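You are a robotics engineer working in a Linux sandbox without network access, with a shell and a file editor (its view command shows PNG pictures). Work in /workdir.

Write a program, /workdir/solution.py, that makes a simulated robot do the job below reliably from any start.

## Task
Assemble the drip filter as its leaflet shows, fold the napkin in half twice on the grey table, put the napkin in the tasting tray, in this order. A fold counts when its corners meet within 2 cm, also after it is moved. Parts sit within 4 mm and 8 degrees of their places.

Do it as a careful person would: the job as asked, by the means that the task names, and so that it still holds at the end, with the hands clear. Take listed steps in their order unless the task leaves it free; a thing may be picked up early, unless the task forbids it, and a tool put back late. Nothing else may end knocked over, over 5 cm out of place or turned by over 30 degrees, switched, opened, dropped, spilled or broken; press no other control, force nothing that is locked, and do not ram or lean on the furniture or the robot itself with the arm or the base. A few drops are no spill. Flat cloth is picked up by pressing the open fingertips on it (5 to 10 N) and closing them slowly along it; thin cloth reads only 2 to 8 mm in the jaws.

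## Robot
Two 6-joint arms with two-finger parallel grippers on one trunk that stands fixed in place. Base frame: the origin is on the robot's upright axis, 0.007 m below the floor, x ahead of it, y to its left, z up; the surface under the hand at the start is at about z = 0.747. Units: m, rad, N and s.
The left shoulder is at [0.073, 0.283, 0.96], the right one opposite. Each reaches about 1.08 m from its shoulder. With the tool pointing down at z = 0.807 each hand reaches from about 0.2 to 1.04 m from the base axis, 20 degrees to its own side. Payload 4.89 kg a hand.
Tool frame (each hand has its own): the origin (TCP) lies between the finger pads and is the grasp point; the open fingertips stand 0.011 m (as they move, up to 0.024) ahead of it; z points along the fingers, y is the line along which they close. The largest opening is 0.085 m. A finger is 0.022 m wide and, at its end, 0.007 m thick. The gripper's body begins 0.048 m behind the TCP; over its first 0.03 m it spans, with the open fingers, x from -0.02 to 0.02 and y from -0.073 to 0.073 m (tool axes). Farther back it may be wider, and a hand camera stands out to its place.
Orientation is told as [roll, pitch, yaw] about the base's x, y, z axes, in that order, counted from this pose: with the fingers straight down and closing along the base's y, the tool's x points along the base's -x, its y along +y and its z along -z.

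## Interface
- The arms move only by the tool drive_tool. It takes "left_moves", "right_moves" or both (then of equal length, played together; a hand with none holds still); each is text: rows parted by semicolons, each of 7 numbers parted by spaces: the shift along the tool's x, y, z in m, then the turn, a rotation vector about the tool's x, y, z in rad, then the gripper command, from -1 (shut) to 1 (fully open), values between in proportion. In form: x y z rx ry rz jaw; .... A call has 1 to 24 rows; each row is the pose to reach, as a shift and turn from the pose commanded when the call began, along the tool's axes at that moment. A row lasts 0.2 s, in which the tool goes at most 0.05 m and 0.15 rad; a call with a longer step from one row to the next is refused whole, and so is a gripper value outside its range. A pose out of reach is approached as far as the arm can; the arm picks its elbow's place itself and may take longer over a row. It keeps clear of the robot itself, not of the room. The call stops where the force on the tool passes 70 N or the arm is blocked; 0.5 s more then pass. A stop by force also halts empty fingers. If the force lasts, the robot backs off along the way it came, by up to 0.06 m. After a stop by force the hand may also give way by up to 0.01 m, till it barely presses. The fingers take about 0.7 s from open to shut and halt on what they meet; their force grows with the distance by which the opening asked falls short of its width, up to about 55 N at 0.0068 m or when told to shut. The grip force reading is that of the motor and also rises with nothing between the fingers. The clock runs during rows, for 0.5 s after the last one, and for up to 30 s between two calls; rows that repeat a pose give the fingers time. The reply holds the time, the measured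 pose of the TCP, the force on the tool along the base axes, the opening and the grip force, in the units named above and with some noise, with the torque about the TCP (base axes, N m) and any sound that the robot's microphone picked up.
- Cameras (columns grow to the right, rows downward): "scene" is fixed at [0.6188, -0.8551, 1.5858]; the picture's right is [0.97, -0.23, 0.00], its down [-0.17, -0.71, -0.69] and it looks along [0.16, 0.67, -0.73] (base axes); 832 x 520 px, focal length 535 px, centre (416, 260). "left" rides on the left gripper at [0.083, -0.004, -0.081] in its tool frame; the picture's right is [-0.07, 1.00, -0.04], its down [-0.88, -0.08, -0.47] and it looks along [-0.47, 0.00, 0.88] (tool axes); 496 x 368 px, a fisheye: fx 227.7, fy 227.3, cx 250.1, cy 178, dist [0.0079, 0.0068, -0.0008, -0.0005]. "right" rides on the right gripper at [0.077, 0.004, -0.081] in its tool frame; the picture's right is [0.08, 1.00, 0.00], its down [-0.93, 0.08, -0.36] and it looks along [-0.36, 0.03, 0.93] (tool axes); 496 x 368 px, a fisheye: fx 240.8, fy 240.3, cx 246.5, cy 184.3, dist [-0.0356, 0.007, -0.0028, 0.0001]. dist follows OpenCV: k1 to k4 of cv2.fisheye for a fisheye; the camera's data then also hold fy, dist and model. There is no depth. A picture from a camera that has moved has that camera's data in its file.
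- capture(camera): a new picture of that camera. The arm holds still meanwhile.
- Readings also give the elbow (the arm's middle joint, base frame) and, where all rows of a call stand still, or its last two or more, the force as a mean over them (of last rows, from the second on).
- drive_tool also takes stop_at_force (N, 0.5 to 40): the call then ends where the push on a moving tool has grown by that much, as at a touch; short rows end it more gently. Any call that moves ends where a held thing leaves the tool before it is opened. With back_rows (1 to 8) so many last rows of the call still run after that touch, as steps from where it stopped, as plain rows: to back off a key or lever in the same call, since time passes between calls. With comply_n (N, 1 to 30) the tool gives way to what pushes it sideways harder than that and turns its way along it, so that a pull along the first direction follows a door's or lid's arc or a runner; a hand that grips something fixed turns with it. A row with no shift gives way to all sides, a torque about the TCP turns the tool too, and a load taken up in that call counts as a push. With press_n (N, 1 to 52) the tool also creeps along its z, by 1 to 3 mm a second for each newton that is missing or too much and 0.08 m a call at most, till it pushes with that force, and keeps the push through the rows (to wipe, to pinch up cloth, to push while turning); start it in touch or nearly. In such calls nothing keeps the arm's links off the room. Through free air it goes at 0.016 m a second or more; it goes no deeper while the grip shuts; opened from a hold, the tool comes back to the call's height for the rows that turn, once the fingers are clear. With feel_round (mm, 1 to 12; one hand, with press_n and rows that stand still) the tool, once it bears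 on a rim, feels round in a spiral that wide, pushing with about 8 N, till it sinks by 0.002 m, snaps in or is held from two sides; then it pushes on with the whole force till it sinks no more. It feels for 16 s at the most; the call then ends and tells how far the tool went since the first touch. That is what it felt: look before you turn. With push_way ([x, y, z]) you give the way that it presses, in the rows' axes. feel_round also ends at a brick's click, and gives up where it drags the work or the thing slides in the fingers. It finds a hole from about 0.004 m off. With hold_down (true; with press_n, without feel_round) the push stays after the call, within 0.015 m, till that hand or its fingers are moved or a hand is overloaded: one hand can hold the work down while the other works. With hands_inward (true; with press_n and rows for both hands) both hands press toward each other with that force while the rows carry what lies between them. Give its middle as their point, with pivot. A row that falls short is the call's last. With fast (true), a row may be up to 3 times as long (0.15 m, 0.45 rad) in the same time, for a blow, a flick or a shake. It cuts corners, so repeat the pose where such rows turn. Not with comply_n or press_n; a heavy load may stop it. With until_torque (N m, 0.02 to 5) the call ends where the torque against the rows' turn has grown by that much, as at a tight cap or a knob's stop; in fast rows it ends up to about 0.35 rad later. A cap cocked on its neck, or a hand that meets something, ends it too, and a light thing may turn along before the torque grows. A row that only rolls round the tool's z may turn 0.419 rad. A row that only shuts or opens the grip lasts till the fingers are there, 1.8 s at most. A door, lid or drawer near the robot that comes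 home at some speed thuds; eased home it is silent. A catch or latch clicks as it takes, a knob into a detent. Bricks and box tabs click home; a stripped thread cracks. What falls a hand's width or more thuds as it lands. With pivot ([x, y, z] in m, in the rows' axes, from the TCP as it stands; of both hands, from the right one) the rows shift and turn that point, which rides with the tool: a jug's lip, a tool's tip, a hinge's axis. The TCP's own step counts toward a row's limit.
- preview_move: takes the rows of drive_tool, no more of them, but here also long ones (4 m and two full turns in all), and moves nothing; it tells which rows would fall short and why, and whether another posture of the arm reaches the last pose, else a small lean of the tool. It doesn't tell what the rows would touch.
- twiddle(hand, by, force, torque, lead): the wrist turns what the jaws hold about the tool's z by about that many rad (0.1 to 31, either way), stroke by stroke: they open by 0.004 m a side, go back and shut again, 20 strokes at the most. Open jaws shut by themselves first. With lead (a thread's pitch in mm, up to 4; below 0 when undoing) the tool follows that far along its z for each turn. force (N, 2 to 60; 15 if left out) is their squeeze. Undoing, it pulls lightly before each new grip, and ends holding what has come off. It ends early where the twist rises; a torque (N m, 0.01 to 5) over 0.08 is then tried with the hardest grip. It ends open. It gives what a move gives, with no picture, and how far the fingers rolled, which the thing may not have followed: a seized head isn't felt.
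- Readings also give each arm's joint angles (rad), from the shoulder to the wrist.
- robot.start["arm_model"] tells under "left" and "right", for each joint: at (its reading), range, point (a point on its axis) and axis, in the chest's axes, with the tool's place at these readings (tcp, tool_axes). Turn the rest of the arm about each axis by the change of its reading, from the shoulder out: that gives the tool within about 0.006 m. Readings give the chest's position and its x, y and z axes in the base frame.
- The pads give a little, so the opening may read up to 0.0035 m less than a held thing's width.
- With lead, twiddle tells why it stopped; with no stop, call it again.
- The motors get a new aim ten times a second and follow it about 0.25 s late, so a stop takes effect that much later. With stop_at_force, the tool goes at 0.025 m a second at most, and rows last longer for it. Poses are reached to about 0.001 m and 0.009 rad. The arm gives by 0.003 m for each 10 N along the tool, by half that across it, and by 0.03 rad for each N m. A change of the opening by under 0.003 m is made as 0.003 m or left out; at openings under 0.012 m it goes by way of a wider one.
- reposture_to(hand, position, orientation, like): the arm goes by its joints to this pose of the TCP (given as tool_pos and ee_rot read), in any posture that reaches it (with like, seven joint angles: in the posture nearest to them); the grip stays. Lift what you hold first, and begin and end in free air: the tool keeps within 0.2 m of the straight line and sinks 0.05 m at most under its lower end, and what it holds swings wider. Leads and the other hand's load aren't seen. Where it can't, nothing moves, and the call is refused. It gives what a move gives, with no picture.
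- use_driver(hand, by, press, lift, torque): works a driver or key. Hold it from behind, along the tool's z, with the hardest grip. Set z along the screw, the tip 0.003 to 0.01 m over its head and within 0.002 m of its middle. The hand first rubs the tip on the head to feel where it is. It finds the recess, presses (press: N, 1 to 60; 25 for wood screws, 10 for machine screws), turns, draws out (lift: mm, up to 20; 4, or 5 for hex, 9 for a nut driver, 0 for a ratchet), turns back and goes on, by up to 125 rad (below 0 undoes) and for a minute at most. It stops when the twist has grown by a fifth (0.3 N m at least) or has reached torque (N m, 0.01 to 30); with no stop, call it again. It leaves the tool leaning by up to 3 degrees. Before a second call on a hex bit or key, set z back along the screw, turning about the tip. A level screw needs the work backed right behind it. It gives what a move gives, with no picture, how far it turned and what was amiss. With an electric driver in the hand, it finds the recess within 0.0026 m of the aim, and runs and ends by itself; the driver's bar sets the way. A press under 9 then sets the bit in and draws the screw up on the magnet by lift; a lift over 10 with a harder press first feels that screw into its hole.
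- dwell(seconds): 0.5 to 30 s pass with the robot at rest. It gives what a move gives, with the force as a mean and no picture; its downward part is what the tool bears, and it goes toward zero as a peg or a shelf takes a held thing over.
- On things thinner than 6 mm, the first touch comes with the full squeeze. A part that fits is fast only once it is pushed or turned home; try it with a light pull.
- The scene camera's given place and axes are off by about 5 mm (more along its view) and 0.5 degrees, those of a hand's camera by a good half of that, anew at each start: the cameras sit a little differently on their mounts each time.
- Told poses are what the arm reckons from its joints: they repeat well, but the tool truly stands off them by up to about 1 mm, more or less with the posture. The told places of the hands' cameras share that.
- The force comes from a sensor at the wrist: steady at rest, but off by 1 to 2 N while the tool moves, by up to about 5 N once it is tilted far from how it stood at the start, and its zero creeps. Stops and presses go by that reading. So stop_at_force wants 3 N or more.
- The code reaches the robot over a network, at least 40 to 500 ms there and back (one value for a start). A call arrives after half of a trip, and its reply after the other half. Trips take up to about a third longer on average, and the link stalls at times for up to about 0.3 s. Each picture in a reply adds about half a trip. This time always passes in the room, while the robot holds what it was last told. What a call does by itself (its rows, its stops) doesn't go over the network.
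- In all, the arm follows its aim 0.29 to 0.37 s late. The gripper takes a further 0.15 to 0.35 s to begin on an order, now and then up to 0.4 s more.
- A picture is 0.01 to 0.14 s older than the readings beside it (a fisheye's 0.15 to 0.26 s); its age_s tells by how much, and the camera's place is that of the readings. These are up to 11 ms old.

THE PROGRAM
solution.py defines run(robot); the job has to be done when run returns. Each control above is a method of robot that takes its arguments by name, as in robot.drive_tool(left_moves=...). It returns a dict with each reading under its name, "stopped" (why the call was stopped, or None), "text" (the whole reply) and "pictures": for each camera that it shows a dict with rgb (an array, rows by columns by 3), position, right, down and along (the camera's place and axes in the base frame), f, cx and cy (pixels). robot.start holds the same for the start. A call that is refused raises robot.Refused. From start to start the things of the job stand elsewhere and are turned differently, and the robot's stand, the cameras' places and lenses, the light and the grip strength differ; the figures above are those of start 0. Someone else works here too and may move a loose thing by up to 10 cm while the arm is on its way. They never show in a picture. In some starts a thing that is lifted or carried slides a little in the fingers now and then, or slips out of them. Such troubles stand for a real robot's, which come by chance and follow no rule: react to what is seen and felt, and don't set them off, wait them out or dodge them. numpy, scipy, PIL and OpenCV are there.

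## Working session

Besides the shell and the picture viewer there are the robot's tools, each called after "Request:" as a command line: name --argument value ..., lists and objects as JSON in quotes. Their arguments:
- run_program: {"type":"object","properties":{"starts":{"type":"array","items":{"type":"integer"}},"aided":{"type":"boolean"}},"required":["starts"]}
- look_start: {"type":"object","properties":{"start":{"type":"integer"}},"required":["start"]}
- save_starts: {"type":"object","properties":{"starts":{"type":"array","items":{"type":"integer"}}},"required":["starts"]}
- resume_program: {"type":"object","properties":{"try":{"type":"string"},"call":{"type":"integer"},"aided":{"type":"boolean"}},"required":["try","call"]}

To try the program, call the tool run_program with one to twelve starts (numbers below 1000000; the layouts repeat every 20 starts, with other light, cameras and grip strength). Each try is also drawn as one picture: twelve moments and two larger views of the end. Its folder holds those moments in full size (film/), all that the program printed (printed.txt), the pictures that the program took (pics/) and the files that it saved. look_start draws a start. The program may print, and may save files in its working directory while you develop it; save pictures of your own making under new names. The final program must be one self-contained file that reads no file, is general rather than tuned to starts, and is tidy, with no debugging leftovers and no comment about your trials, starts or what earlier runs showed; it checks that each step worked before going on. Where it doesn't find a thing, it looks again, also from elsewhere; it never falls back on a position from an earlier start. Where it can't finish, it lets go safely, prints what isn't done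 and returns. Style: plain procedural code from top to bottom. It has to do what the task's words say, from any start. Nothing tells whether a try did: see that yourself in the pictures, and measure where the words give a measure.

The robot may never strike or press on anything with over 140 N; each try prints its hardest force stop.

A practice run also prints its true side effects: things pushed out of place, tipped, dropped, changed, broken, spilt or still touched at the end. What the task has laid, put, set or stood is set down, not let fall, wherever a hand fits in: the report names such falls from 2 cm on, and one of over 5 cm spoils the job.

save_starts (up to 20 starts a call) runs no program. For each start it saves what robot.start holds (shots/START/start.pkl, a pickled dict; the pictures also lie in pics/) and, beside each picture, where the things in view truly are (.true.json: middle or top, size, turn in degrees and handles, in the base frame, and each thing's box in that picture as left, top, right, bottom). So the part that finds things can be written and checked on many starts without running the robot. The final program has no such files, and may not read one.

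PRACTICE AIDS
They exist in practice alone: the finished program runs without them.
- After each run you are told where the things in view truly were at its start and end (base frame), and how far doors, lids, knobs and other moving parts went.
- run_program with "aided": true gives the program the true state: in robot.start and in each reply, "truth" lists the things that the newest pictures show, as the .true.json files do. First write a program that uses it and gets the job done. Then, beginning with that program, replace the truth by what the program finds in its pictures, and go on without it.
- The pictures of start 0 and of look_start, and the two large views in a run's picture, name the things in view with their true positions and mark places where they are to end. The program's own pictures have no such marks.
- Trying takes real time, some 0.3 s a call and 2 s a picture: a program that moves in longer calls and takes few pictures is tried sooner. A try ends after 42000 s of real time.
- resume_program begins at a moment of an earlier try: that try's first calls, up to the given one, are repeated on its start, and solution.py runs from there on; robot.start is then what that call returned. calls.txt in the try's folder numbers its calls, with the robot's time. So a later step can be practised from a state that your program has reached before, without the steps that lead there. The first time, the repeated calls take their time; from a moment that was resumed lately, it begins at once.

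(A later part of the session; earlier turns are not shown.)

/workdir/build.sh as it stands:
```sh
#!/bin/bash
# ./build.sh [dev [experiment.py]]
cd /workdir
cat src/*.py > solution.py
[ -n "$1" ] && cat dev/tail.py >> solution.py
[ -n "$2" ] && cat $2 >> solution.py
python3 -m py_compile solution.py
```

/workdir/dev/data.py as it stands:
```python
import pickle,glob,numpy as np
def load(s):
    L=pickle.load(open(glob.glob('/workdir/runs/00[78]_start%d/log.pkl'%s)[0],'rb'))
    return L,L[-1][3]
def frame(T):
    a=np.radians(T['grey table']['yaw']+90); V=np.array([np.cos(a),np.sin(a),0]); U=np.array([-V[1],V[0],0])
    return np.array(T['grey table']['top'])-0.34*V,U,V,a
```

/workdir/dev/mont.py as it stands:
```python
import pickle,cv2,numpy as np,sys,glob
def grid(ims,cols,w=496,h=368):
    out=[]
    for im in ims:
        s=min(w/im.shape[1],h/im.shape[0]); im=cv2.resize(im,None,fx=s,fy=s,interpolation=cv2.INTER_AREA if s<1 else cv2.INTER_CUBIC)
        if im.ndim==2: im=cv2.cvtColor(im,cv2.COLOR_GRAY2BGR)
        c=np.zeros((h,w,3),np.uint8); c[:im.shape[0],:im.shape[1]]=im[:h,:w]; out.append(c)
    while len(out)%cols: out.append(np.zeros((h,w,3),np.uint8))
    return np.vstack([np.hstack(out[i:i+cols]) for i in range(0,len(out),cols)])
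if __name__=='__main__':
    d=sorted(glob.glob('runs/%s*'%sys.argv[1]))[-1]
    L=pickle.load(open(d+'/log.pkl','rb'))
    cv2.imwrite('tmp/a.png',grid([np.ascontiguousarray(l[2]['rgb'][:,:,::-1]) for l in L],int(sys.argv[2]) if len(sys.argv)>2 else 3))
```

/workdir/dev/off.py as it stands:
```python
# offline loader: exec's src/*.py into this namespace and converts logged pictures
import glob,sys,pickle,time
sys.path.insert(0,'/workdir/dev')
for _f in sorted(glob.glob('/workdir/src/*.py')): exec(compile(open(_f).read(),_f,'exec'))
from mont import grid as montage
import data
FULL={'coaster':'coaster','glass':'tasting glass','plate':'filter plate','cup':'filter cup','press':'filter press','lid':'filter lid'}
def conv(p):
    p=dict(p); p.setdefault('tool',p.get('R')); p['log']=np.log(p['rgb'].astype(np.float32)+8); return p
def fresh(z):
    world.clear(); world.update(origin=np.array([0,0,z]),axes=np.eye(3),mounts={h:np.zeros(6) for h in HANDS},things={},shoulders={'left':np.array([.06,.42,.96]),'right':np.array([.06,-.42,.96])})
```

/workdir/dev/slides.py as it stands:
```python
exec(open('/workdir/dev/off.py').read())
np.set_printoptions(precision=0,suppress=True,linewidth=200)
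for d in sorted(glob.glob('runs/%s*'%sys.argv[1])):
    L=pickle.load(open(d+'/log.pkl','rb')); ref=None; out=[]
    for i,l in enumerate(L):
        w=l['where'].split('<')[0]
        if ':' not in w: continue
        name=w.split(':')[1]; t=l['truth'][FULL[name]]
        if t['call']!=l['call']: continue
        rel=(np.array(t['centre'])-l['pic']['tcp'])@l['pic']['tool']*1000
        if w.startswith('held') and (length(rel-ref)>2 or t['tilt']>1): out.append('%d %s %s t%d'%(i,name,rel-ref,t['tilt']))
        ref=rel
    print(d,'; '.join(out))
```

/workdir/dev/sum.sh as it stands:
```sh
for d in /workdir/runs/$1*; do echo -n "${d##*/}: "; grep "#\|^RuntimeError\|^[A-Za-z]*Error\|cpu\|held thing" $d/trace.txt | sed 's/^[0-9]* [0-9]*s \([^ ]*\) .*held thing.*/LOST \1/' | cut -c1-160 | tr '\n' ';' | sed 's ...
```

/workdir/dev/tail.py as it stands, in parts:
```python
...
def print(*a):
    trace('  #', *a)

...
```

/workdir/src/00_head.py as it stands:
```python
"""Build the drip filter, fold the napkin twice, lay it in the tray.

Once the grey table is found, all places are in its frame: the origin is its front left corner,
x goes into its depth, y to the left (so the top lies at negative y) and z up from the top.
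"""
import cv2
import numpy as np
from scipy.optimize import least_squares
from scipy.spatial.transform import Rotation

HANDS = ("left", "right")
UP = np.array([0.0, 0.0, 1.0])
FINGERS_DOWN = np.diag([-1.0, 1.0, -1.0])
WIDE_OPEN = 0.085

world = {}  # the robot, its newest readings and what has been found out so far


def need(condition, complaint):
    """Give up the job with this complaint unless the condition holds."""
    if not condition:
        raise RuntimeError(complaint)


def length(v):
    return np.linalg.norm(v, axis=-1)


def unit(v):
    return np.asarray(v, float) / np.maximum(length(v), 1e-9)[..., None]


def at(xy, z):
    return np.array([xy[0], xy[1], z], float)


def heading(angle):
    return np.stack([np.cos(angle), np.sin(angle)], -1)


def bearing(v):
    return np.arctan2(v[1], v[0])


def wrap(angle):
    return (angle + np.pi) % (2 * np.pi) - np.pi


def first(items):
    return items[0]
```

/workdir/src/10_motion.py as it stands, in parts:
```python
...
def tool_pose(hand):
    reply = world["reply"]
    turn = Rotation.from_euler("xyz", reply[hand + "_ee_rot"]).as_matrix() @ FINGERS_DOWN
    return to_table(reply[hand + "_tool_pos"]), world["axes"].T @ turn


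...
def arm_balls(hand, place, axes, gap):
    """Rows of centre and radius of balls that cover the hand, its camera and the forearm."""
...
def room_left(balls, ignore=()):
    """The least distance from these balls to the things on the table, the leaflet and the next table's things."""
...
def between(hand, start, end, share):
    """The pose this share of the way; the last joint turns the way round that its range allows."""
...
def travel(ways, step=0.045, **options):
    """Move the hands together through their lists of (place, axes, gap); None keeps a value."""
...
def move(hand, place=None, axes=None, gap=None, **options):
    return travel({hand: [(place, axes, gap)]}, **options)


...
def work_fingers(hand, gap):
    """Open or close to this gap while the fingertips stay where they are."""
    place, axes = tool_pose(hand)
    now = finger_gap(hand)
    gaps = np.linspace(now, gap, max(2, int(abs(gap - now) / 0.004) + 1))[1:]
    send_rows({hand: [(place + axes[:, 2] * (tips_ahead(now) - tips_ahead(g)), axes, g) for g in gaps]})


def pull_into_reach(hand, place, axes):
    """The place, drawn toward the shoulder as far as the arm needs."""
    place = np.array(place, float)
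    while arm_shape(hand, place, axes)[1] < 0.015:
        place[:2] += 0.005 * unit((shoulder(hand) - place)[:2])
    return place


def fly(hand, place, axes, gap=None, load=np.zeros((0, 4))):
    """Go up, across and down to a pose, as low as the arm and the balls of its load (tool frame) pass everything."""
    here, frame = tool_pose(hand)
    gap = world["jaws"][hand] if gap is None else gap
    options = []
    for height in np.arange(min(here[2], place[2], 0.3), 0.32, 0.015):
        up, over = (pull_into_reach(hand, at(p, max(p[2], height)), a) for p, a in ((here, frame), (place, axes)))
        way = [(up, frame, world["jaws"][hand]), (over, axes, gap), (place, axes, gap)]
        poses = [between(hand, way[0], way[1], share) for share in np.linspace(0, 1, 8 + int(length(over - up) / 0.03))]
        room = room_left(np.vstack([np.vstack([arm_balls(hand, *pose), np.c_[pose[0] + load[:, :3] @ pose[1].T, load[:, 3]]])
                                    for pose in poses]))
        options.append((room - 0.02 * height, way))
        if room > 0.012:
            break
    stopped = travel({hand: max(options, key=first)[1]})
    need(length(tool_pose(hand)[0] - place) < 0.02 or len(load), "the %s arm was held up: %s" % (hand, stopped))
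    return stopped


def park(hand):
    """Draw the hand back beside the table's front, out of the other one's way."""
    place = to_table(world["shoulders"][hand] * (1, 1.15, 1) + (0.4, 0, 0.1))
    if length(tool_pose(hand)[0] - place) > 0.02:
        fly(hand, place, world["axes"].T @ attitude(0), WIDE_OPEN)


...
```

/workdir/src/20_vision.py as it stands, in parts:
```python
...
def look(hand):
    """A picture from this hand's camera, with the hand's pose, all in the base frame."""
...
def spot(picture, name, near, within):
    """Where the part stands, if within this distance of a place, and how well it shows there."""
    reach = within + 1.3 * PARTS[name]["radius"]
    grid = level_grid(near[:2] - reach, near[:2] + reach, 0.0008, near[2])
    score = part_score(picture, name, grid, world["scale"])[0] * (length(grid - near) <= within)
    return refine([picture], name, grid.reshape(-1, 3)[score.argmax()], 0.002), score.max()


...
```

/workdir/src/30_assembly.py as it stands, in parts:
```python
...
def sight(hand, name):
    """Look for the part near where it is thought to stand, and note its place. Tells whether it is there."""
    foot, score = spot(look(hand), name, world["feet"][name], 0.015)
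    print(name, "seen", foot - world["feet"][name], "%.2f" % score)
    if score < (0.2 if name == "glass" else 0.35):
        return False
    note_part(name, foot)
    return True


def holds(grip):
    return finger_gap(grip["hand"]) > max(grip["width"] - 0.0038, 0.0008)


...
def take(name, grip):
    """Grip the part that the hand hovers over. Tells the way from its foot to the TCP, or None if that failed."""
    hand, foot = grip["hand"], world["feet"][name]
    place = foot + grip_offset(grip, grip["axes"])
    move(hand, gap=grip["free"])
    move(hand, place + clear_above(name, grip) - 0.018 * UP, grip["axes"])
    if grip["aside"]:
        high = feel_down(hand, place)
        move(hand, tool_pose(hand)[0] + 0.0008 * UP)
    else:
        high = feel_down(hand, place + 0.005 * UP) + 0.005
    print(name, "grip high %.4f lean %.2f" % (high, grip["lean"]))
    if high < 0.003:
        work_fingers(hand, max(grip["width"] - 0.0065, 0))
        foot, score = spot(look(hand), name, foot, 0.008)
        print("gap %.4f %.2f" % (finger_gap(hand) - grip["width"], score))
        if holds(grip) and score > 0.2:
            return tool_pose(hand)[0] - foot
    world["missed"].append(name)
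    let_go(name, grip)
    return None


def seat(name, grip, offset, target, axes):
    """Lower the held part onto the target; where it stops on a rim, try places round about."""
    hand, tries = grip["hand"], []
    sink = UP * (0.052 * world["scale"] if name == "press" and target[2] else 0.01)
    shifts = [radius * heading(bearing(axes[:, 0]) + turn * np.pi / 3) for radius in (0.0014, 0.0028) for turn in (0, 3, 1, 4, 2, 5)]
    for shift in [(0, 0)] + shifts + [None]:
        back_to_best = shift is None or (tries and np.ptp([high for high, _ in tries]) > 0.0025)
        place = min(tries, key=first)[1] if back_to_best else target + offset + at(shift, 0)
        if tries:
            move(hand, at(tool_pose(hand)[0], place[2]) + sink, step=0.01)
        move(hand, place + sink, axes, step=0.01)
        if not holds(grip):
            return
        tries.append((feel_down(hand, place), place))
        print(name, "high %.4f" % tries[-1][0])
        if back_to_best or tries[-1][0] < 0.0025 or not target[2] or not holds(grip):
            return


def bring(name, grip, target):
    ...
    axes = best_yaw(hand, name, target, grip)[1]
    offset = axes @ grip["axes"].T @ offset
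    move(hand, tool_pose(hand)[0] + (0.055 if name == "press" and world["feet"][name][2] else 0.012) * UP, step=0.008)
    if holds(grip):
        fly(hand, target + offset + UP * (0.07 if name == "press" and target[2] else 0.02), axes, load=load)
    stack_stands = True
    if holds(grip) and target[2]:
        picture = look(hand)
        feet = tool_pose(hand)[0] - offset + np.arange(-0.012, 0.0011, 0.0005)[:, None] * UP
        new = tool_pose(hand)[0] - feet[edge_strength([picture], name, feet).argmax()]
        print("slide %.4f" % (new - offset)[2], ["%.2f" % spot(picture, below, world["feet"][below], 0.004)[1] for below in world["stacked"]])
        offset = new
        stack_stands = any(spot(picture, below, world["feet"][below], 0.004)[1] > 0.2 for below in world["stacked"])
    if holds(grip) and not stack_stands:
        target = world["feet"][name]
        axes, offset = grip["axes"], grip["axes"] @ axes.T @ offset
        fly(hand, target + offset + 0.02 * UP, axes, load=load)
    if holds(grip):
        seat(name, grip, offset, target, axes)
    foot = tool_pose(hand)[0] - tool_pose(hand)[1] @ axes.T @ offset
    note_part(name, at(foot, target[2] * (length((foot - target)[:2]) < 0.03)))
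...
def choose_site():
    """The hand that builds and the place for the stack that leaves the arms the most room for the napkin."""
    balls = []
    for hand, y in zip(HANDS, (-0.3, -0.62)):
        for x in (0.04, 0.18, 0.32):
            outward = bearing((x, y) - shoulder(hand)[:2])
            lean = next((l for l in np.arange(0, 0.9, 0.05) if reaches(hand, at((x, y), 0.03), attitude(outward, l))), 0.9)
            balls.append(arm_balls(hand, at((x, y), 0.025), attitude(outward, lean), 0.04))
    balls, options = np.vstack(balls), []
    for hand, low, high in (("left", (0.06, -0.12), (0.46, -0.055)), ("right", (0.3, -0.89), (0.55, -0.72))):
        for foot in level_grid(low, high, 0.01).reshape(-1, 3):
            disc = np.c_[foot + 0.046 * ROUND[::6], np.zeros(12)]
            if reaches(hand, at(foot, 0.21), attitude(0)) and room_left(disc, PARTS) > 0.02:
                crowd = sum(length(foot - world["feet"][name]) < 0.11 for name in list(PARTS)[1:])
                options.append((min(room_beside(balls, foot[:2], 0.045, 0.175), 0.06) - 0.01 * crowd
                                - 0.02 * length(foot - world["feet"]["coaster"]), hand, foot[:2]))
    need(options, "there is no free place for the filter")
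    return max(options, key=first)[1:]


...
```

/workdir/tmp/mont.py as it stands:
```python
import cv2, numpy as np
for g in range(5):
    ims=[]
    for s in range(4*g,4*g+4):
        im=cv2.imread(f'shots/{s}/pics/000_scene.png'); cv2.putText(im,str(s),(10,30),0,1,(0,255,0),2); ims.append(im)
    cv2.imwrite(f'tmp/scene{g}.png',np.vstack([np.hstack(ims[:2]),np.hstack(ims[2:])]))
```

```bash
cd /workdir; bash dev/sum.sh 015 | sed 's/0\.0/.0/g; s/ 0\. \]/]/g; s/coaster/co/g; s/ lean -*.00//g'; python3 dev/slides.py 015
```

```text
015_start20:  left [ 0.39 -0.12]; glass seen [.0008 .0002] 0.37; glass grip high -.0007; gap -.0004 0.38; glass high -.0023; glass seen [-.0024 .002] 0.33; co seen [ .0012 -.0013] 0.83; co grip high -.0017; gap -.0003 0.83; co high .0000; co seen [-.0006 .0006] 0.85; glass seen [-.0008 .0005] 0.30; glass grip high -.0009; gap -.0004 0.40; slide -.0010 ['0.59']; glass high -.0006; glass seen [-.0009 -0.] 0.43; plate seen [ .0003 -.0005] 0.76; plate grip high .0002; gap -.0006 0.48; slide .0085 ['0.35', '0.17']; plate high -.0051; plate seen [.0007 .0001] 0.72; cup seen [ .0011 -.0004] 0.84; cup grip high -.0008; gap -.0007 0.52; slide .0005 ['0.27', '0.23', '0.38']; cup high -.0025; cup seen [-.0019 .0003] 0.72; press seen [ .0004 -.0007] 0.75; press grip high -.0006; gap -.0005 0.63; slide -.0005 ['0.24', '0.19', '0.42', '0.46']; press high .0001; press seen [-.0003 -.0002] 0.65; lid seen [-.0003 .0004] 0.83; lid grip high .0004; gap -.0005 0.59; slide .0045 ['0.26', '0.20', '0.46', '0.52', '.09']; lid high -.0049; lid seen [-.001 .001] 0.59;cpu 16;
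015_start21:  left [ 0.25 -.06]; glass seen [.0003 .0001] 0.45; glass grip high -.0003; gap -.0003 0.35; glass high -.0023; glass seen [-.001 .0014] 0.36; co seen [-.0011 .0004] 0.91; co grip high -.0011; gap -.0008 0.87; co high .0000; co seen [-.0015 -.0009] 0.87; co seen [ .0021 -.0006] 0.91; co grip high -.0006; gap -.0008 0.88; co high -.0002; co seen [.0007 .0003] 0.85; glass seen [-.0002 -.0002] 0.31; glass grip high .0003; gap -.0003 0.34; slide -.0000 ['0.63']; glass high -.0025; glass seen [ .0027 -.0003] 0.50; plate seen [.0001 .0004] 0.71; plate grip high .0010; gap -.0008 0.72; slide -.0010 ['0.37', '0.21']; plate high .0003; plate seen [-0. .0003] 0.64; cup seen [-.0001 .0006] 0.79; cup grip high .0001; gap -.0010 0.56; slide .0010 ['0.27', '0.25', '0.41']; cup high .0021; cup seen [ .0015 -.001] 0.61; press seen [-.0009 .0009] 0.72; press grip high -.0002 lean 0.56; gap -.0009 0.30; press high -.0008; press seen [-.0008 -.0004] 0.67; press seen [ .0019 -.0004] 0.78; press grip high .0000; gap -.0009 0.43; slide .0005 ['0.28', '0.21', '0.34', '0.37']; press high -.0004; press seen [ .0001 -.0002] 0.64; lid seen [.0002 .0003] 0.80; lid grip high -.0004; gap -.0008 0.64; slide .0030 ['0.31', '0.20', '0.35', '0.40', '.07']; lid high -.0039; lid seen [ .0004 -.0008] 0.63;cpu 17;
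015_start24:  right [ 0.38 -0.78]; co seen [-.0001 .0006] 0.88; co grip high -.0012; gap -.0007 0.86; co high -.0002; co seen [-.0003 .0007] 0.88; glass seen [-.0006 -.0005] 0.24; glass grip high -.0003 lean 0.48; gap -.0008 0.31; glass high -.0018; glass seen [-.0015 -.0013] 0.48; glass seen [.001 .0002] 0.48; glass grip high -.0003; gap -.0008 0.46; slide -.0000 ['0.52']; glass high -.0025; glass seen [-.0022 -.0018] 0.53; plate seen [.0003 .0008] 0.69; plate grip high .0001; gap -.0005 0.50; slide .0095 ['0.40', '0.21']; plate high -.0047; plate seen [-.0012 -.0014] 0.80; cup seen [-.0004 .0004] 0.89; cup grip high -.0002 lean .08; gap -.0002 0.53; cup high -.0019; cup seen [-.0049 -.0011] 0.86; cup seen [ .001 -.0003] 0.80; cup grip high -.0005; gap -.0005 0.55; slide .0005 ['0.29', '0.22', '0.36']; cup high -.0003; cup seen [.0028 .0008] 0.83; press seen [-.0002 -0.] 0.62; press grip high .0001; gap -.0006 0.49;LOST fly<bring:press<assemble; press seen [-.0073 -.0012] .07;RuntimeError: not to be seen standing on the table: press;cpu 21;
015_start29:  right [ 0.42 -0.75]; co seen [ .0007 -.0001] 0.86; co grip high -.0010; gap -.0013 0.77; co high -.0001; co seen [-.0008 .0008] 0.80; glass seen [ .0002 -.0005] 0.35; glass grip high .0006; gap -.0017 0.43; slide .0110 ['0.53']; glass high -.0051; glass seen [-.0017 -.0003] 0.47; plate seen [-.0001 .0003] 0.73; plate grip high .0007; gap -.0008 0.81; slide -.0005 ['0.39', '0.20']; plate high -.0008; plate seen [-.0007 .0003] 0.75; cup seen [.0006 .0001] 0.80; cup grip high .0005 lean 0.56; gap -.0005 0.20; cup high -.0030; cup seen [-.0108 -.0076] 0.80; cup seen [-.0004 -.0004] 0.76; cup grip high .0001; gap -.0005 0.44; slide .0005 ['0.32', '0.29', '0.39']; cup high .0010; cup seen [ .0038 -.0005] 0.61; cup seen [-.0034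 .0005] 0.61; cup grip high -.0001; gap -.0005 0.40; cup high -.0020; cup seen [-.0121 -.0054] 0.77; cup seen [ 0. -0. 0.] 0.73; cup grip high .0004; gap -.0013 0.39; slide -.0010 ['0.30', '0.25', '0.32']; cup high .0025; cup seen [ .0057 -.0002] 0.63; cup seen [-.0001 -.0002] 0.65; cup grip high -.0002; gap -.0013 0.55; cup high -.0004; cup seen [-.0084 -.0046] 0.77; cup seen [ 0. -.0001] 0.74; cup grip high -.0002; gap -.0017 0.35; slide .0035 ['0.33', '0.26', '0.35']; cup high .0032; cup seen [ .0056 -.0004] 0.65; cup seen [-.0028 .0001] 0.62; cup grip high -.0001; gap -.0013 0.57; cup high .0040; cup seen [-.0122 -.006] 0.79; cup seen [-.0001 -0.] 0.71; cup grip high .0002; gap -.0009 0.36; slide .0010 ['0.34', '0.26', '0.39']; cup high .0008; cup seen [.002 .0007] 0.61; press seen [.0003 .0003] 0.74; press grip high -.0003; gap -.0013 0.43; press high .0000; press seen [-.0004 .0002] 0.79; press seen [-.0003 -.0004] 0.69; press grip high .0008; gap -.0009 0.49;LOST fly<bring:press<assemble; press seen [ .0032 -.0152] .09; press seen [-.0001 -.0001] 0.71; press grip high .0001; gap -.0013 0.61; slide .0030 ['0.30', '0.19', '0.33', '0.42']; press high -.0038; press seen [.0006 .0008] 0.62; lid seen [.0004 .0001] 0.84; lid grip high .0005 lean .08; gap -.0005 0.66; slide -.0005 ['0.31', '0.18', '0.30', '0.33', '.05']; lid high -.0005; lid seen [-.0002 0.] 0.66;cpu 23;
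015_start31:  left [ 0.39 -0.11]; press seen [.0005 .0004] 0.78; press grip high .0003; gap -.0014 0.35; press high .0001; press seen [ 0. -.0006] 0.70; co seen [.0007 .0002] 0.93; co grip high .0002; gap -.0014 0.90; co high .0001; co seen [-.0009 .0004] 0.92; glass seen [ .0012 -.0003] 0.32; glass grip high .0002 lean 0.48; gap -.0005 0.32; glass high -.0010; glass seen [-.0024 .0007] 0.44; glass seen [ .0002 -.0001] 0.54; glass grip high .0000; gap -.0005 0.46;LOST fly<bring:glass<assemble; glass seen [-.0024 .0171] 0.11;RuntimeError: not to be seen standing on the table: glass;cpu 29;
015_start35:  left [ 0.25 -.06]; co seen [.0008 .0007] 0.88; co grip high -.0009; gap -.0004 0.85; co high .0001; co seen [-.001 .0005] 0.85; co seen [ .0001 -.0009] 0.92; co grip high -.0008; gap -.0004 0.90; co high .0001; co seen [-0. -.0005] 0.90; glass seen [ .0002 -.0083] 0.26; glass grip high .0001 lean 0.24; gap -.0013 0.25; glass high -.0025; glass seen [-.0023 .0007] 0.38; glass seen [.0001 .0003] 0.36; glass grip high -.0000; gap -.0015 0.40; slide -.0010 ['0.61']; glass high -.0010; glass seen [-.0014 .0003] 0.45; plate seen [-.0001 .0001] 0.73; plate grip high .0002; gap -.0010 0.53; slide -.0000 ['0.31', '0.15']; plate high -.0039; plate seen [-.0019 .0005] 0.70; cup seen [0. .0001] 0.78; cup grip high -.0001; gap -.0011 0.52; cup high -.0019; cup seen [-.0018 -.0007] 0.84; cup seen [-.0004 -.0003] 0.77; cup grip high -.0001; gap -.0006 0.50; slide -.0010 ['0.26', '0.25', '0.39']; cup high .0007; cup seen [ .0023 -.0005] 0.68; press seen [.0005 .0005] 0.80; press grip high -.0001; gap -.0010 0.45; press high .0001; press seen [-.0001 -.0002] 0.70; press seen [-.0002 -.0008] 0.69; press grip high -.0002; gap -.0005 0.53; slide -.0000 ['0.27', '0.18', '0.32', '0.38']; press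 high -.0014; press seen [-.0008 .0013] 0.74; lid seen [.0002 .0001] 0.79; lid grip high -.0003; gap -.0005 0.54; slide .0085 ['0.25', '0.21', '0.43', '0.47', '.08']; lid high -.0049; lid seen [-.0017 .0002] 0.72;cpu 17;
runs/015_start20 
runs/015_start21 
runs/015_start24 
runs/015_start29 
runs/015_start31 
runs/015_start35 
```

```bash
cd /workdir && for d in runs/015_start{24,29,31}; do grep -B4 "held thing" $d/trace.txt | grep -v "#\|pic" | cut -c1-125; done; cat > dev/slides.py <<'EOF'
exec(open('/workdir/dev/off.py').read())
np.set_printoptions(precision=0,suppress=True,linewidth=200)
for d in sorted(glob.glob('runs/%s*'%sys.argv[1])):
    L=pickle.load(open(d+'/log.pkl','rb')); ref=None; out=[]
    for i,l in enumerate(L):
        w=l['where'].split('<')[0]
        if ':' not in w: continue
        name=w.split(':')[1]; t=l['truth'][FULL[name]]
        if t['call']!=l['call']: continue
        rel=(np.array(t['centre'])-l['pic']['tcp'])@l['pic']['tool']*1000
        if w.startswith('bring') and (length(rel-ref)>2 or t['tilt']>1): out.append('%d %s %s t%d'%(i,name,rel-ref,t['tilt']))
        if len(sys.argv)>2 and name==sys.argv[2]: print(i,w,rel,t['tilt'],t['centre'])
        ref=rel
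    print(d,'; '.join(out))
EOF
python3 dev/slides.py 015;  python3 dev/slides.py 015_start29 cup | head -12; grep -A9 "cup high -0.0020" runs/015_start29/trace.txt | cut -c1-130
```

```text
136 257s work_fingers<take:press<bring R [ 0.1336 -0.0418  0.0546] g0.0128 F[0.2, -0.8, -0.4] 
138 258s bring:press<assemble:press<wrapped R [ 0.1337 -0.0418  0.0666] g0.0128 F[0.2, -0.6, -0.5] 
139 263s fly<bring:press<assemble R [ 0.3438 -0.6778  0.1997] g0.0060 F[-0.1, -0.4, -0.7] stopped in row 17 (right hand): the
239 445s work_fingers<take:press<bring R [ 0.2005 -0.0998  0.0575] g0.0136 F[-0.2, -0.6, 0.1] 
241 447s bring:press<assemble:press<wrapped R [ 0.2004 -0.1     0.0685] g0.0136 F[-0.8, -1.2, -0.4] 
242 451s fly<bring:press<assemble R [ 0.3057 -0.4178  0.2051] g0.0076 F[-0.4, -0.4, -0.3] stopped in row 11 (right hand): the
82 153s work_fingers<take:glass<bring L [ 0.2987 -0.3391  0.0719] g0.0666 F[0.5, -0.3, -2.1] 
84 155s bring:glass<assemble:glass<wrapped L [ 0.2985 -0.3391  0.0842] g0.0656 F[0.8, -0.3, -1.5] 
85 157s fly<bring:glass<assemble L [ 0.3738 -0.1474  0.1453] g0.0605 F[0.0, 0.0, 0.7] stopped in row 8 (left hand): the held 
runs/015_start20 
runs/015_start21 
runs/015_start24 
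runs/015_start29 15 glass [-0. -0.  2.] t0; 40 cup [-1. -0.  5.] t1
runs/015_start31 
runs/015_start35 
21 sight:cup [36. -2. 65.] 0 [1.019, -0.054, 0.771]
22 take:cup [10. -0. 16.] 0 [1.018, -0.055, 0.774]
23 sight:cup [40. -0. 64.] 0 [0.911, -0.188, 0.771]
24 sight:cup [-0. -1. 71.] 0 [0.911, -0.188, 0.771]
25 take:cup [ 1. -1. 17.] 0 [0.911, -0.189, 0.774]
26 bring:cup [ 2. -0. 17.] 0 [0.887, -0.655, 0.887]
27 sight:cup [-5. -0. 77.] 7 [0.894, -0.657, 0.865]
28 sight:cup [ 6.  0. 69.] 7 [0.894, -0.657, 0.865]
29 take:cup [ 3. -0. 15.] 7 [0.894, -0.657, 0.869]
30 sight:cup [ 4. -0. 75.] 0 [0.576, -0.396, 0.771]
31 sight:cup [ 1. -0. 71.] 0 [0.576, -0.396, 0.771]
32 take:cup [ 2. -1. 17.] 0 [0.575, -0.396, 0.774]
  # cup high -0.0020
125 253s let_go:cup<bring:cup<assemble R [ 0.0515 -0.5646  0.0457] g0.0576 F[-0.7, -0.8, -0.1] 
126 255s work_fingers<let_go:cup<bring R [ 0.0517 -0.5643  0.0411] g0.0760 F[-0.9, -0.8, 0.4] 
127 257s let_go:cup<bring:cup<assemble R [ 0.0511 -0.5647  0.102 ] g0.0760 F[-0.7, -0.7, -0.2] 
128 258s let_go:cup<bring:cup<assemble R [ 0.0513 -0.5647  0.1019] g0.0760 F[-0.4, -0.3, 0.1] 
129 pic 30 right look<look<sight
  # cup seen [-0.0121 -0.0054  0.    ] 0.77
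130 260s fly<bring:cup<assemble R [ 0.0485 -0.5654  0.0974] g0.0760 F[-0.7, -0.8, 0.3] 
131 pic 31 right look<look<sight
  # cup seen [ 0. -0.  0.] 0.73
```

```bash
cd /workdir && python3 - <<'EOF'
p='src/10_motion.py'; s=open(p).read()
a=s.index('def fly'); b=s.index('def park')
s=s[:a]+'''def fly(hand, place, axes, gap=None, load=np.zeros((0, 4))):
    """Go to a pose over everything in between. A load (balls in the tool frame) is carried slowly and low."""
    start, end = (*tool_pose(hand), world["jaws"][hand]), (place, axes, world["jaws"][hand] if gap is None else gap)
    count = 2 + int(length((place - start[0])[:2]) / 0.02 + length(axes[:, 0] - start[1][:, 0]) / 0.2)
    poses = [between(hand, start, end, share) for share in np.linspace(0, 1, count)]
    lowest = max(min(start[0][2], place[2]), 0 if len(load) or count < 4 else 0.125)
    heights = []
    for xy, frame, jaws in poses:
        options = []
        for height in np.arange(lowest, max(lowest + 0.01, 0.3), 0.012):
            point = pull_into_reach(hand, at(xy, height), frame)
            room = room_left(np.vstack([arm_balls(hand, point, frame, jaws), np.c_[point + load[:, :3] @ frame.T, load[:, 3]]]))
            options.append((room - 0.1 * height, height))
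            if room > (0.006 if len(load) else 0.015):
                break
        heights.append(max(options)[1])
    heights = maximum_filter1d([start[0][2], *heights, place[2]], 3)[1:-1]
    heights = np.minimum(np.maximum.accumulate(heights), np.maximum.accumulate(heights[::-1])[::-1])
    way = [(pull_into_reach(hand, at(xy, height), frame), frame, jaws) for (xy, frame, jaws), height in zip(poses, heights)]
    bends = [pose for pose, bend in zip(way, np.r_[1, np.diff(heights, 2), 1]) if bend]
    stopped = travel({hand: bends + [end]}, step=0.028 if len(load) else 0.045)
    need(len(load) or length(tool_pose(hand)[0] - place) < 0.02, "the %s arm was held up: %s" % (hand, stopped))


'''+s[b:]
open(p,'w').write(s)
p='src/00_head.py'; s=open(p).read()
s=s.replace("from scipy.optimize","from scipy.ndimage import maximum_filter1d\nfrom scipy.optimize")
open(p,'w').write(s)

p='src/30_assembly.py'; s=open(p).read()
a=s.index('        work_fingers(hand, max(grip["width"] - 0.0065, 0))'); b=s.index('    world["missed"].append')
s=s[:a]+'''        work_fingers(hand, grip["width"])
        move(hand, gap=max(grip["width"] - 0.0065, 0))
        if holds(grip):
            place, axes = tool_pose(hand)
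            if grip["aside"]:
                return place - spot(look(hand), name, foot, 0.008)[0]
            return place - foot - axes[:, 1] * ((place - foot) @ axes[:, 1])
'''+s[b:]
a=s.index('        feet = tool_pose(hand)[0] - offset + np.arange'); b=s.index('        stack_stands = any(')
s=s[:a]+s[b:]
a=s.index('    sink = UP * (0.052'); b=s.index('    shifts = [')
s=s[:a]+s[b:]
s=s.replace('''            move(hand, at(tool_pose(hand)[0], place[2]) + sink, step=0.01)
        move(hand, place + sink, axes, step=0.01)
''','''            move(hand, tool_pose(hand)[0] + 0.008 * UP)
        move(hand, at(place, tool_pose(hand)[0][2]), axes)
''')
s=s.replace('''    print(name, "grip high %.4f lean %.2f" % (high, grip["lean"]))\n''','')
s=s.replace('''    print(name, "seen", foot - world["feet"][name], "%.2f" % score)''','''    print(name, "seen %.1f %.2f" % (1000 * length(foot - world["feet"][name]), score))''')
s=s.replace('''print(name, "high %.4f" % tries[-1][0])''','''print("%s %.1f" % ("HIGH" if target[2] else "put", 1000 * tries[-1][0]))''')
s=s.replace('''- 0.02 * length(foot - world["feet"]["coaster"]), hand''','''- 0.02 * length(foot - world["feet"]["coaster"]) - 0.03 * (hand == "right"), hand''')
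open(p,'w').write(s)
EOF
./build.sh dev
```

```text
(no output)
```

Request:
run_program --starts '[24,29,31]' --aided true

```text
start 24: the program ran to its end; ended at 1290 s after 453 calls; force stops 0; side effects: none; picture: runs/016_start24/film.png
truly, at the start (base frame, m): coaster middle [0.909, -0.213, 0.749], turned -79.0 degrees; tasting glass middle [1.021, -0.125, 0.781], turned 57.0 degrees; filter plate middle [0.751, -0.133, 0.751], turned -101.0 degrees; filter cup middle [0.903, 0.064, 0.767], turned 7.0 degrees; filter press middle [0.771, 0.125, 0.762], turned 26.0 degrees; filter lid middle [0.734, -0.001, 0.757], turned -128.0 degrees; napkin middle [0.801, -0.357, 0.76], its own corners [[0.788, -0.31, 0.743], [0.811, -0.283, 0.772], [0.919, -0.416, 0.743], [0.699, -0.447, 0.745]], 32% lying open; grey table top [0.918, -0.332, 0.743], turned -99.0 degrees; tasting tray top [0.656, -0.633, 0.748], turned -92.0 degrees; tasting tray middle [0.656, -0.633, 0.758], turned -92.0 degrees
truly, at the end (base frame, m): coaster middle [0.899, -0.641, 0.749], turned -108.0 degrees; tasting glass middle [1.039, -0.075, 0.781], turned 57.0 degrees; filter plate middle [0.751, -0.133, 0.751], turned -101.0 degrees; filter cup middle [0.903, 0.064, 0.767], turned 7.0 degrees; filter press middle [0.771, 0.125, 0.762], turned 26.0 degrees; filter lid middle [0.734, -0.001, 0.757], turned -128.0 degrees; napkin middle [0.801, -0.357, 0.76], its own corners [[0.788, -0.31, 0.743], [0.812, -0.282, 0.771], [0.919, -0.416, 0.743], [0.699, -0.447, 0.746]], 32% lying open; grey table top [0.918, -0.332, 0.743], turned -99.0 degrees; tasting tray top [0.656, -0.633, 0.748], turned -92.0 degrees; coffee cylinder middle [0.905, 0.192, 0.772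], turned -134.0 degrees; drip spreader middle [0.849, 0.275, 0.751], turned -113.0 degrees; drip filter leaflet middle [1.184, -0.126, 0.865], turned -97.0 degrees; tower lid middle [0.721, 0.299, 0.757], turned -144.0 degrees; tasting tray middle [0.656, -0.633, 0.758], turned -92.0 degrees; ceramic filter middle [0.914, 0.336, 0.778], turned -43.0 degrees; drip flask middle [1.009, 0.307, 0.775], turned -123.0 degrees
RuntimeError: the coaster won't go into its place

start 29: the program ran to its end; ended at 556 s after 247 calls; force stops 0; side effects: none; picture: runs/016_start29/film.png
truly, at the start (base frame, m): coaster middle [0.875, -0.255, 0.751], turned -77.0 degrees; tasting glass middle [0.711, -0.055, 0.786], turned -39.0 degrees; filter plate middle [0.736, 0.079, 0.753], turned 61.0 degrees; filter cup middle [1.019, -0.054, 0.771], turned 35.0 degrees; filter press middle [0.87, 0.056, 0.765], turned -28.0 degrees; filter lid middle [0.906, -0.072, 0.759], turned 73.0 degrees; napkin middle [0.789, -0.362, 0.762], its own corners [[0.765, -0.308, 0.745], [0.816, -0.262, 0.76], [0.824, -0.298, 0.767], [0.719, -0.485, 0.745]], 28% lying open; grey table top [0.893, -0.369, 0.744], turned -103.0 degrees; tasting tray top [0.673, -0.663, 0.749], turned -103.0 degrees; tasting tray middle [0.673, -0.663, 0.758], turned -103.0 degrees
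truly, at the end (base frame, m): coaster middle [0.896, -0.659, 0.751], turned -114.0 degrees; tasting glass middle [0.896, -0.659, 0.792], turned -84.0 degrees; filter plate middle [0.895, -0.659, 0.836], turned 3.0 degrees; filter cup middle [0.895, -0.659, 0.862], turned 12.0 degrees; filter press middle [0.895, -0.659, 0.859], turned -78.0 degrees; filter lid middle [0.895, -0.659, 0.897], turned 33.0 degrees; napkin middle [0.789, -0.362, 0.763], its own corners [[0.765, -0.308, 0.746], [0.819, -0.263, 0.765], [0.828, -0.297, 0.772], [0.719, -0.485, 0.745]], 28% lying open; grey table top [0.893, -0.369, 0.744], turned -103.0 degrees; tasting tray top [0.673, -0.663, 0.749], turned -103.0 degrees; tasting tray middle [0.673, -0.663, 0.758], turned -103.0 degrees; knurled dome nut middle [0.786, 0.518, 0.755], turned -112.0 degrees; knurled dome nut middle [0.779, 0.402, 0.755], turned -162.0 degrees

start 31: the program ran to its end; ended at 303 s after 167 calls; force stops 0; side effects: none; picture: runs/016_start31/film.png
truly, at the start (base frame, m): coaster middle [0.768, 0.064, 0.745], turned -161.0 degrees; tasting glass middle [0.99, 0.015, 0.779], turned 50.0 degrees; filter plate middle [0.74, 0.241, 0.748], turned -29.0 degrees; filter cup middle [0.689, 0.338, 0.765], turned 165.0 degrees; filter press middle [0.945, 0.262, 0.76], turned -156.0 degrees; filter lid middle [0.623, 0.19, 0.753], turned -141.0 degrees; napkin middle [0.804, -0.149, 0.755], its own corners [[0.773, -0.104, 0.739], [0.775, -0.063, 0.762], [0.919, -0.159, 0.739], [0.74, -0.248, 0.739]], 33% lying open; grey table top [0.955, -0.055, 0.739], turned -79.0 degrees; tasting tray top [0.863, -0.426, 0.744], turned -67.0 degrees; coffee cylinder middle [0.775, 0.444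, 0.768], turned -81.0 degrees; tower lid middle [0.564, 0.443, 0.753], turned -86.0 degrees; drip spreader middle [0.708, 0.497, 0.748], turned -37.0 degrees; water vessel middle [0.621, 0.543, 0.774], turned -102.0 degrees; ceramic filter middle [0.724, 0.575, 0.777], turned -39.0 degrees; drip flask middle [0.825, 0.585, 0.773], turned -122.0 degrees; tasting tray middle [0.863, -0.426, 0.754], turned -67.0 degrees
truly, at the end (base frame, m): coaster middle [0.925, 0.297, 0.745], turned -143.0 degrees; tasting glass middle [0.925, 0.297, 0.786], turned 61.0 degrees; filter plate middle [0.924, 0.297, 0.829], turned -24.0 degrees; filter cup middle [0.925, 0.297, 0.855], turned -146.0 degrees; filter lid middle [0.924, 0.297, 0.889], turned -121.0 degrees; napkin middle [0.804, -0.149, 0.755], its own corners [[0.773, -0.104, 0.739], [0.775, -0.063, 0.762], [0.919, -0.159, 0.739], [0.74, -0.248, 0.739]], 33% lying open; grey table top [0.955, -0.055, 0.739], turned -79.0 degrees; tasting tray top [0.863, -0.426, 0.744], turned -67.0 degrees; drip filter leaflet middle [1.141, 0.195, 0.875], turned -80.0 degrees; coffee cylinder middle [0.775, 0.444, 0.768], turned -81.0 degrees; drip spreader middle [0.708, 0.497, 0.748], turned -37.0 degrees; drip flask middle [0.825, 0.585, 0.773], turned -122.0 degrees; ceramic filter middle [0.724, 0.575, 0.777], turned -39.0 degrees; water vessel middle [0.621, 0.543, 0.774], turned -102.0 degrees; tower lid middle [0.564, 0.443, 0.753], turned -86.0 degrees
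```

```bash
cd /workdir; bash dev/sum.sh 016 | sed 's/ seen//g'; python3 dev/slides.py 016; grep MARK runs/01[56]*/trace.txt | grep end
```

```text
016_start24:  right [ 0.38 -0.78]; coaster 1.3 0.89; put 0.3; coaster 0.7 0.87; glass 17.0 0.05; coaster 10.1 0.10; coaster 11.1 0.11; coaster 9.6 0.10; coaster 10.2 0.11; coaster 7.7 0.29; coaster 9.6 0.12; coaster 16.2 0.08; coaster 11.8 0.08; coaster 13.2 0.30; coaster 13.6 0.19; coaster 10.2 0.18; coaster 10.6 0.28; coaster 10.8 0.31; coaster 10.2 0.31; coaster 12.2 0.11; coaster 11.1 0.14; coaster 7.4 0.14; coaster 7.8 0.17;RuntimeError: the coaster won't go into its place;cpu 186;
016_start29:  right [ 0.42 -0.75]; coaster 0.8 0.86;LOST fly<bring:coaster<assemble; coaster 17.1 0.02; coaster 0.7 0.85; put 0.0; coaster 0.7 0.82; glass 0.6 0.36; HIGH 0.2; glass 0.6 0.46; plate 0.2 0.72;LOST fly<bring:plate<assemble; plate 14.7 0.03; plate 0.3 0.73; HIGH -1.1; plate 0.5 0.76; cup 0.3 0.79; put 13.0; cup 18.3 0.57; cup 1.0 0.74; HIGH -0.8; cup 1.3 0.72; press 0.4 0.78; put 0.1; press 0.3 0.76; press 0.6 0.70; HIGH -0.8; press 0.9 0.70; lid 0.6 0.85; HIGH -0.6; lid 1.6 0.65;cpu 31;
016_start31:  left [ 0.39 -0.11]; press 0.4 0.78; put -0.2; press 0.6 0.71; coaster 0.7 0.94;LOST fly<bring:coaster<assemble; coaster 7.7 0.92; glass 2.5 0.32; put -0.1; glass 0.6 0.46; glass 0.4 0.54; HIGH 0.2; glass 0.4 0.48; plate 0.4 0.80; HIGH -0.8; plate 1.8 0.65; cup 1.0 0.79; HIGH -0.7; cup 0.8 0.73; press 0.4 0.70; HIGH -0.7; press 0.5 0.65; lid 0.9 0.76; HIGH -1.0; lid 0.8 0.66;cpu 16;
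runs/016_start24 
runs/016_start29 24 glass [  1.   0. -54.] t0; 43 cup [ -4.  -0. -52.] t0; 48 press [ -0.   0. -35.] t0; 51 lid [ -5.  -1. -40.] t1
runs/016_start31 18 glass [  0.   0. -53.] t1; 25 cup [  0.  -0. -50.] t0; 28 press [ -0.   0. -34.] t0; 31 lid [ -0.  -1. -39.] t0
runs/015_start20/trace.txt:MARK end 147
runs/015_start21/trace.txt:MARK end 185
runs/015_start24/trace.txt:MARK end 178
runs/015_start29/trace.txt:MARK end 301
runs/015_start31/trace.txt:MARK end 125
runs/015_start35/trace.txt:MARK end 203
runs/016_start24/trace.txt:MARK end 453
runs/016_start29/trace.txt:MARK end 247
runs/016_start31/trace.txt:MARK end 167
```

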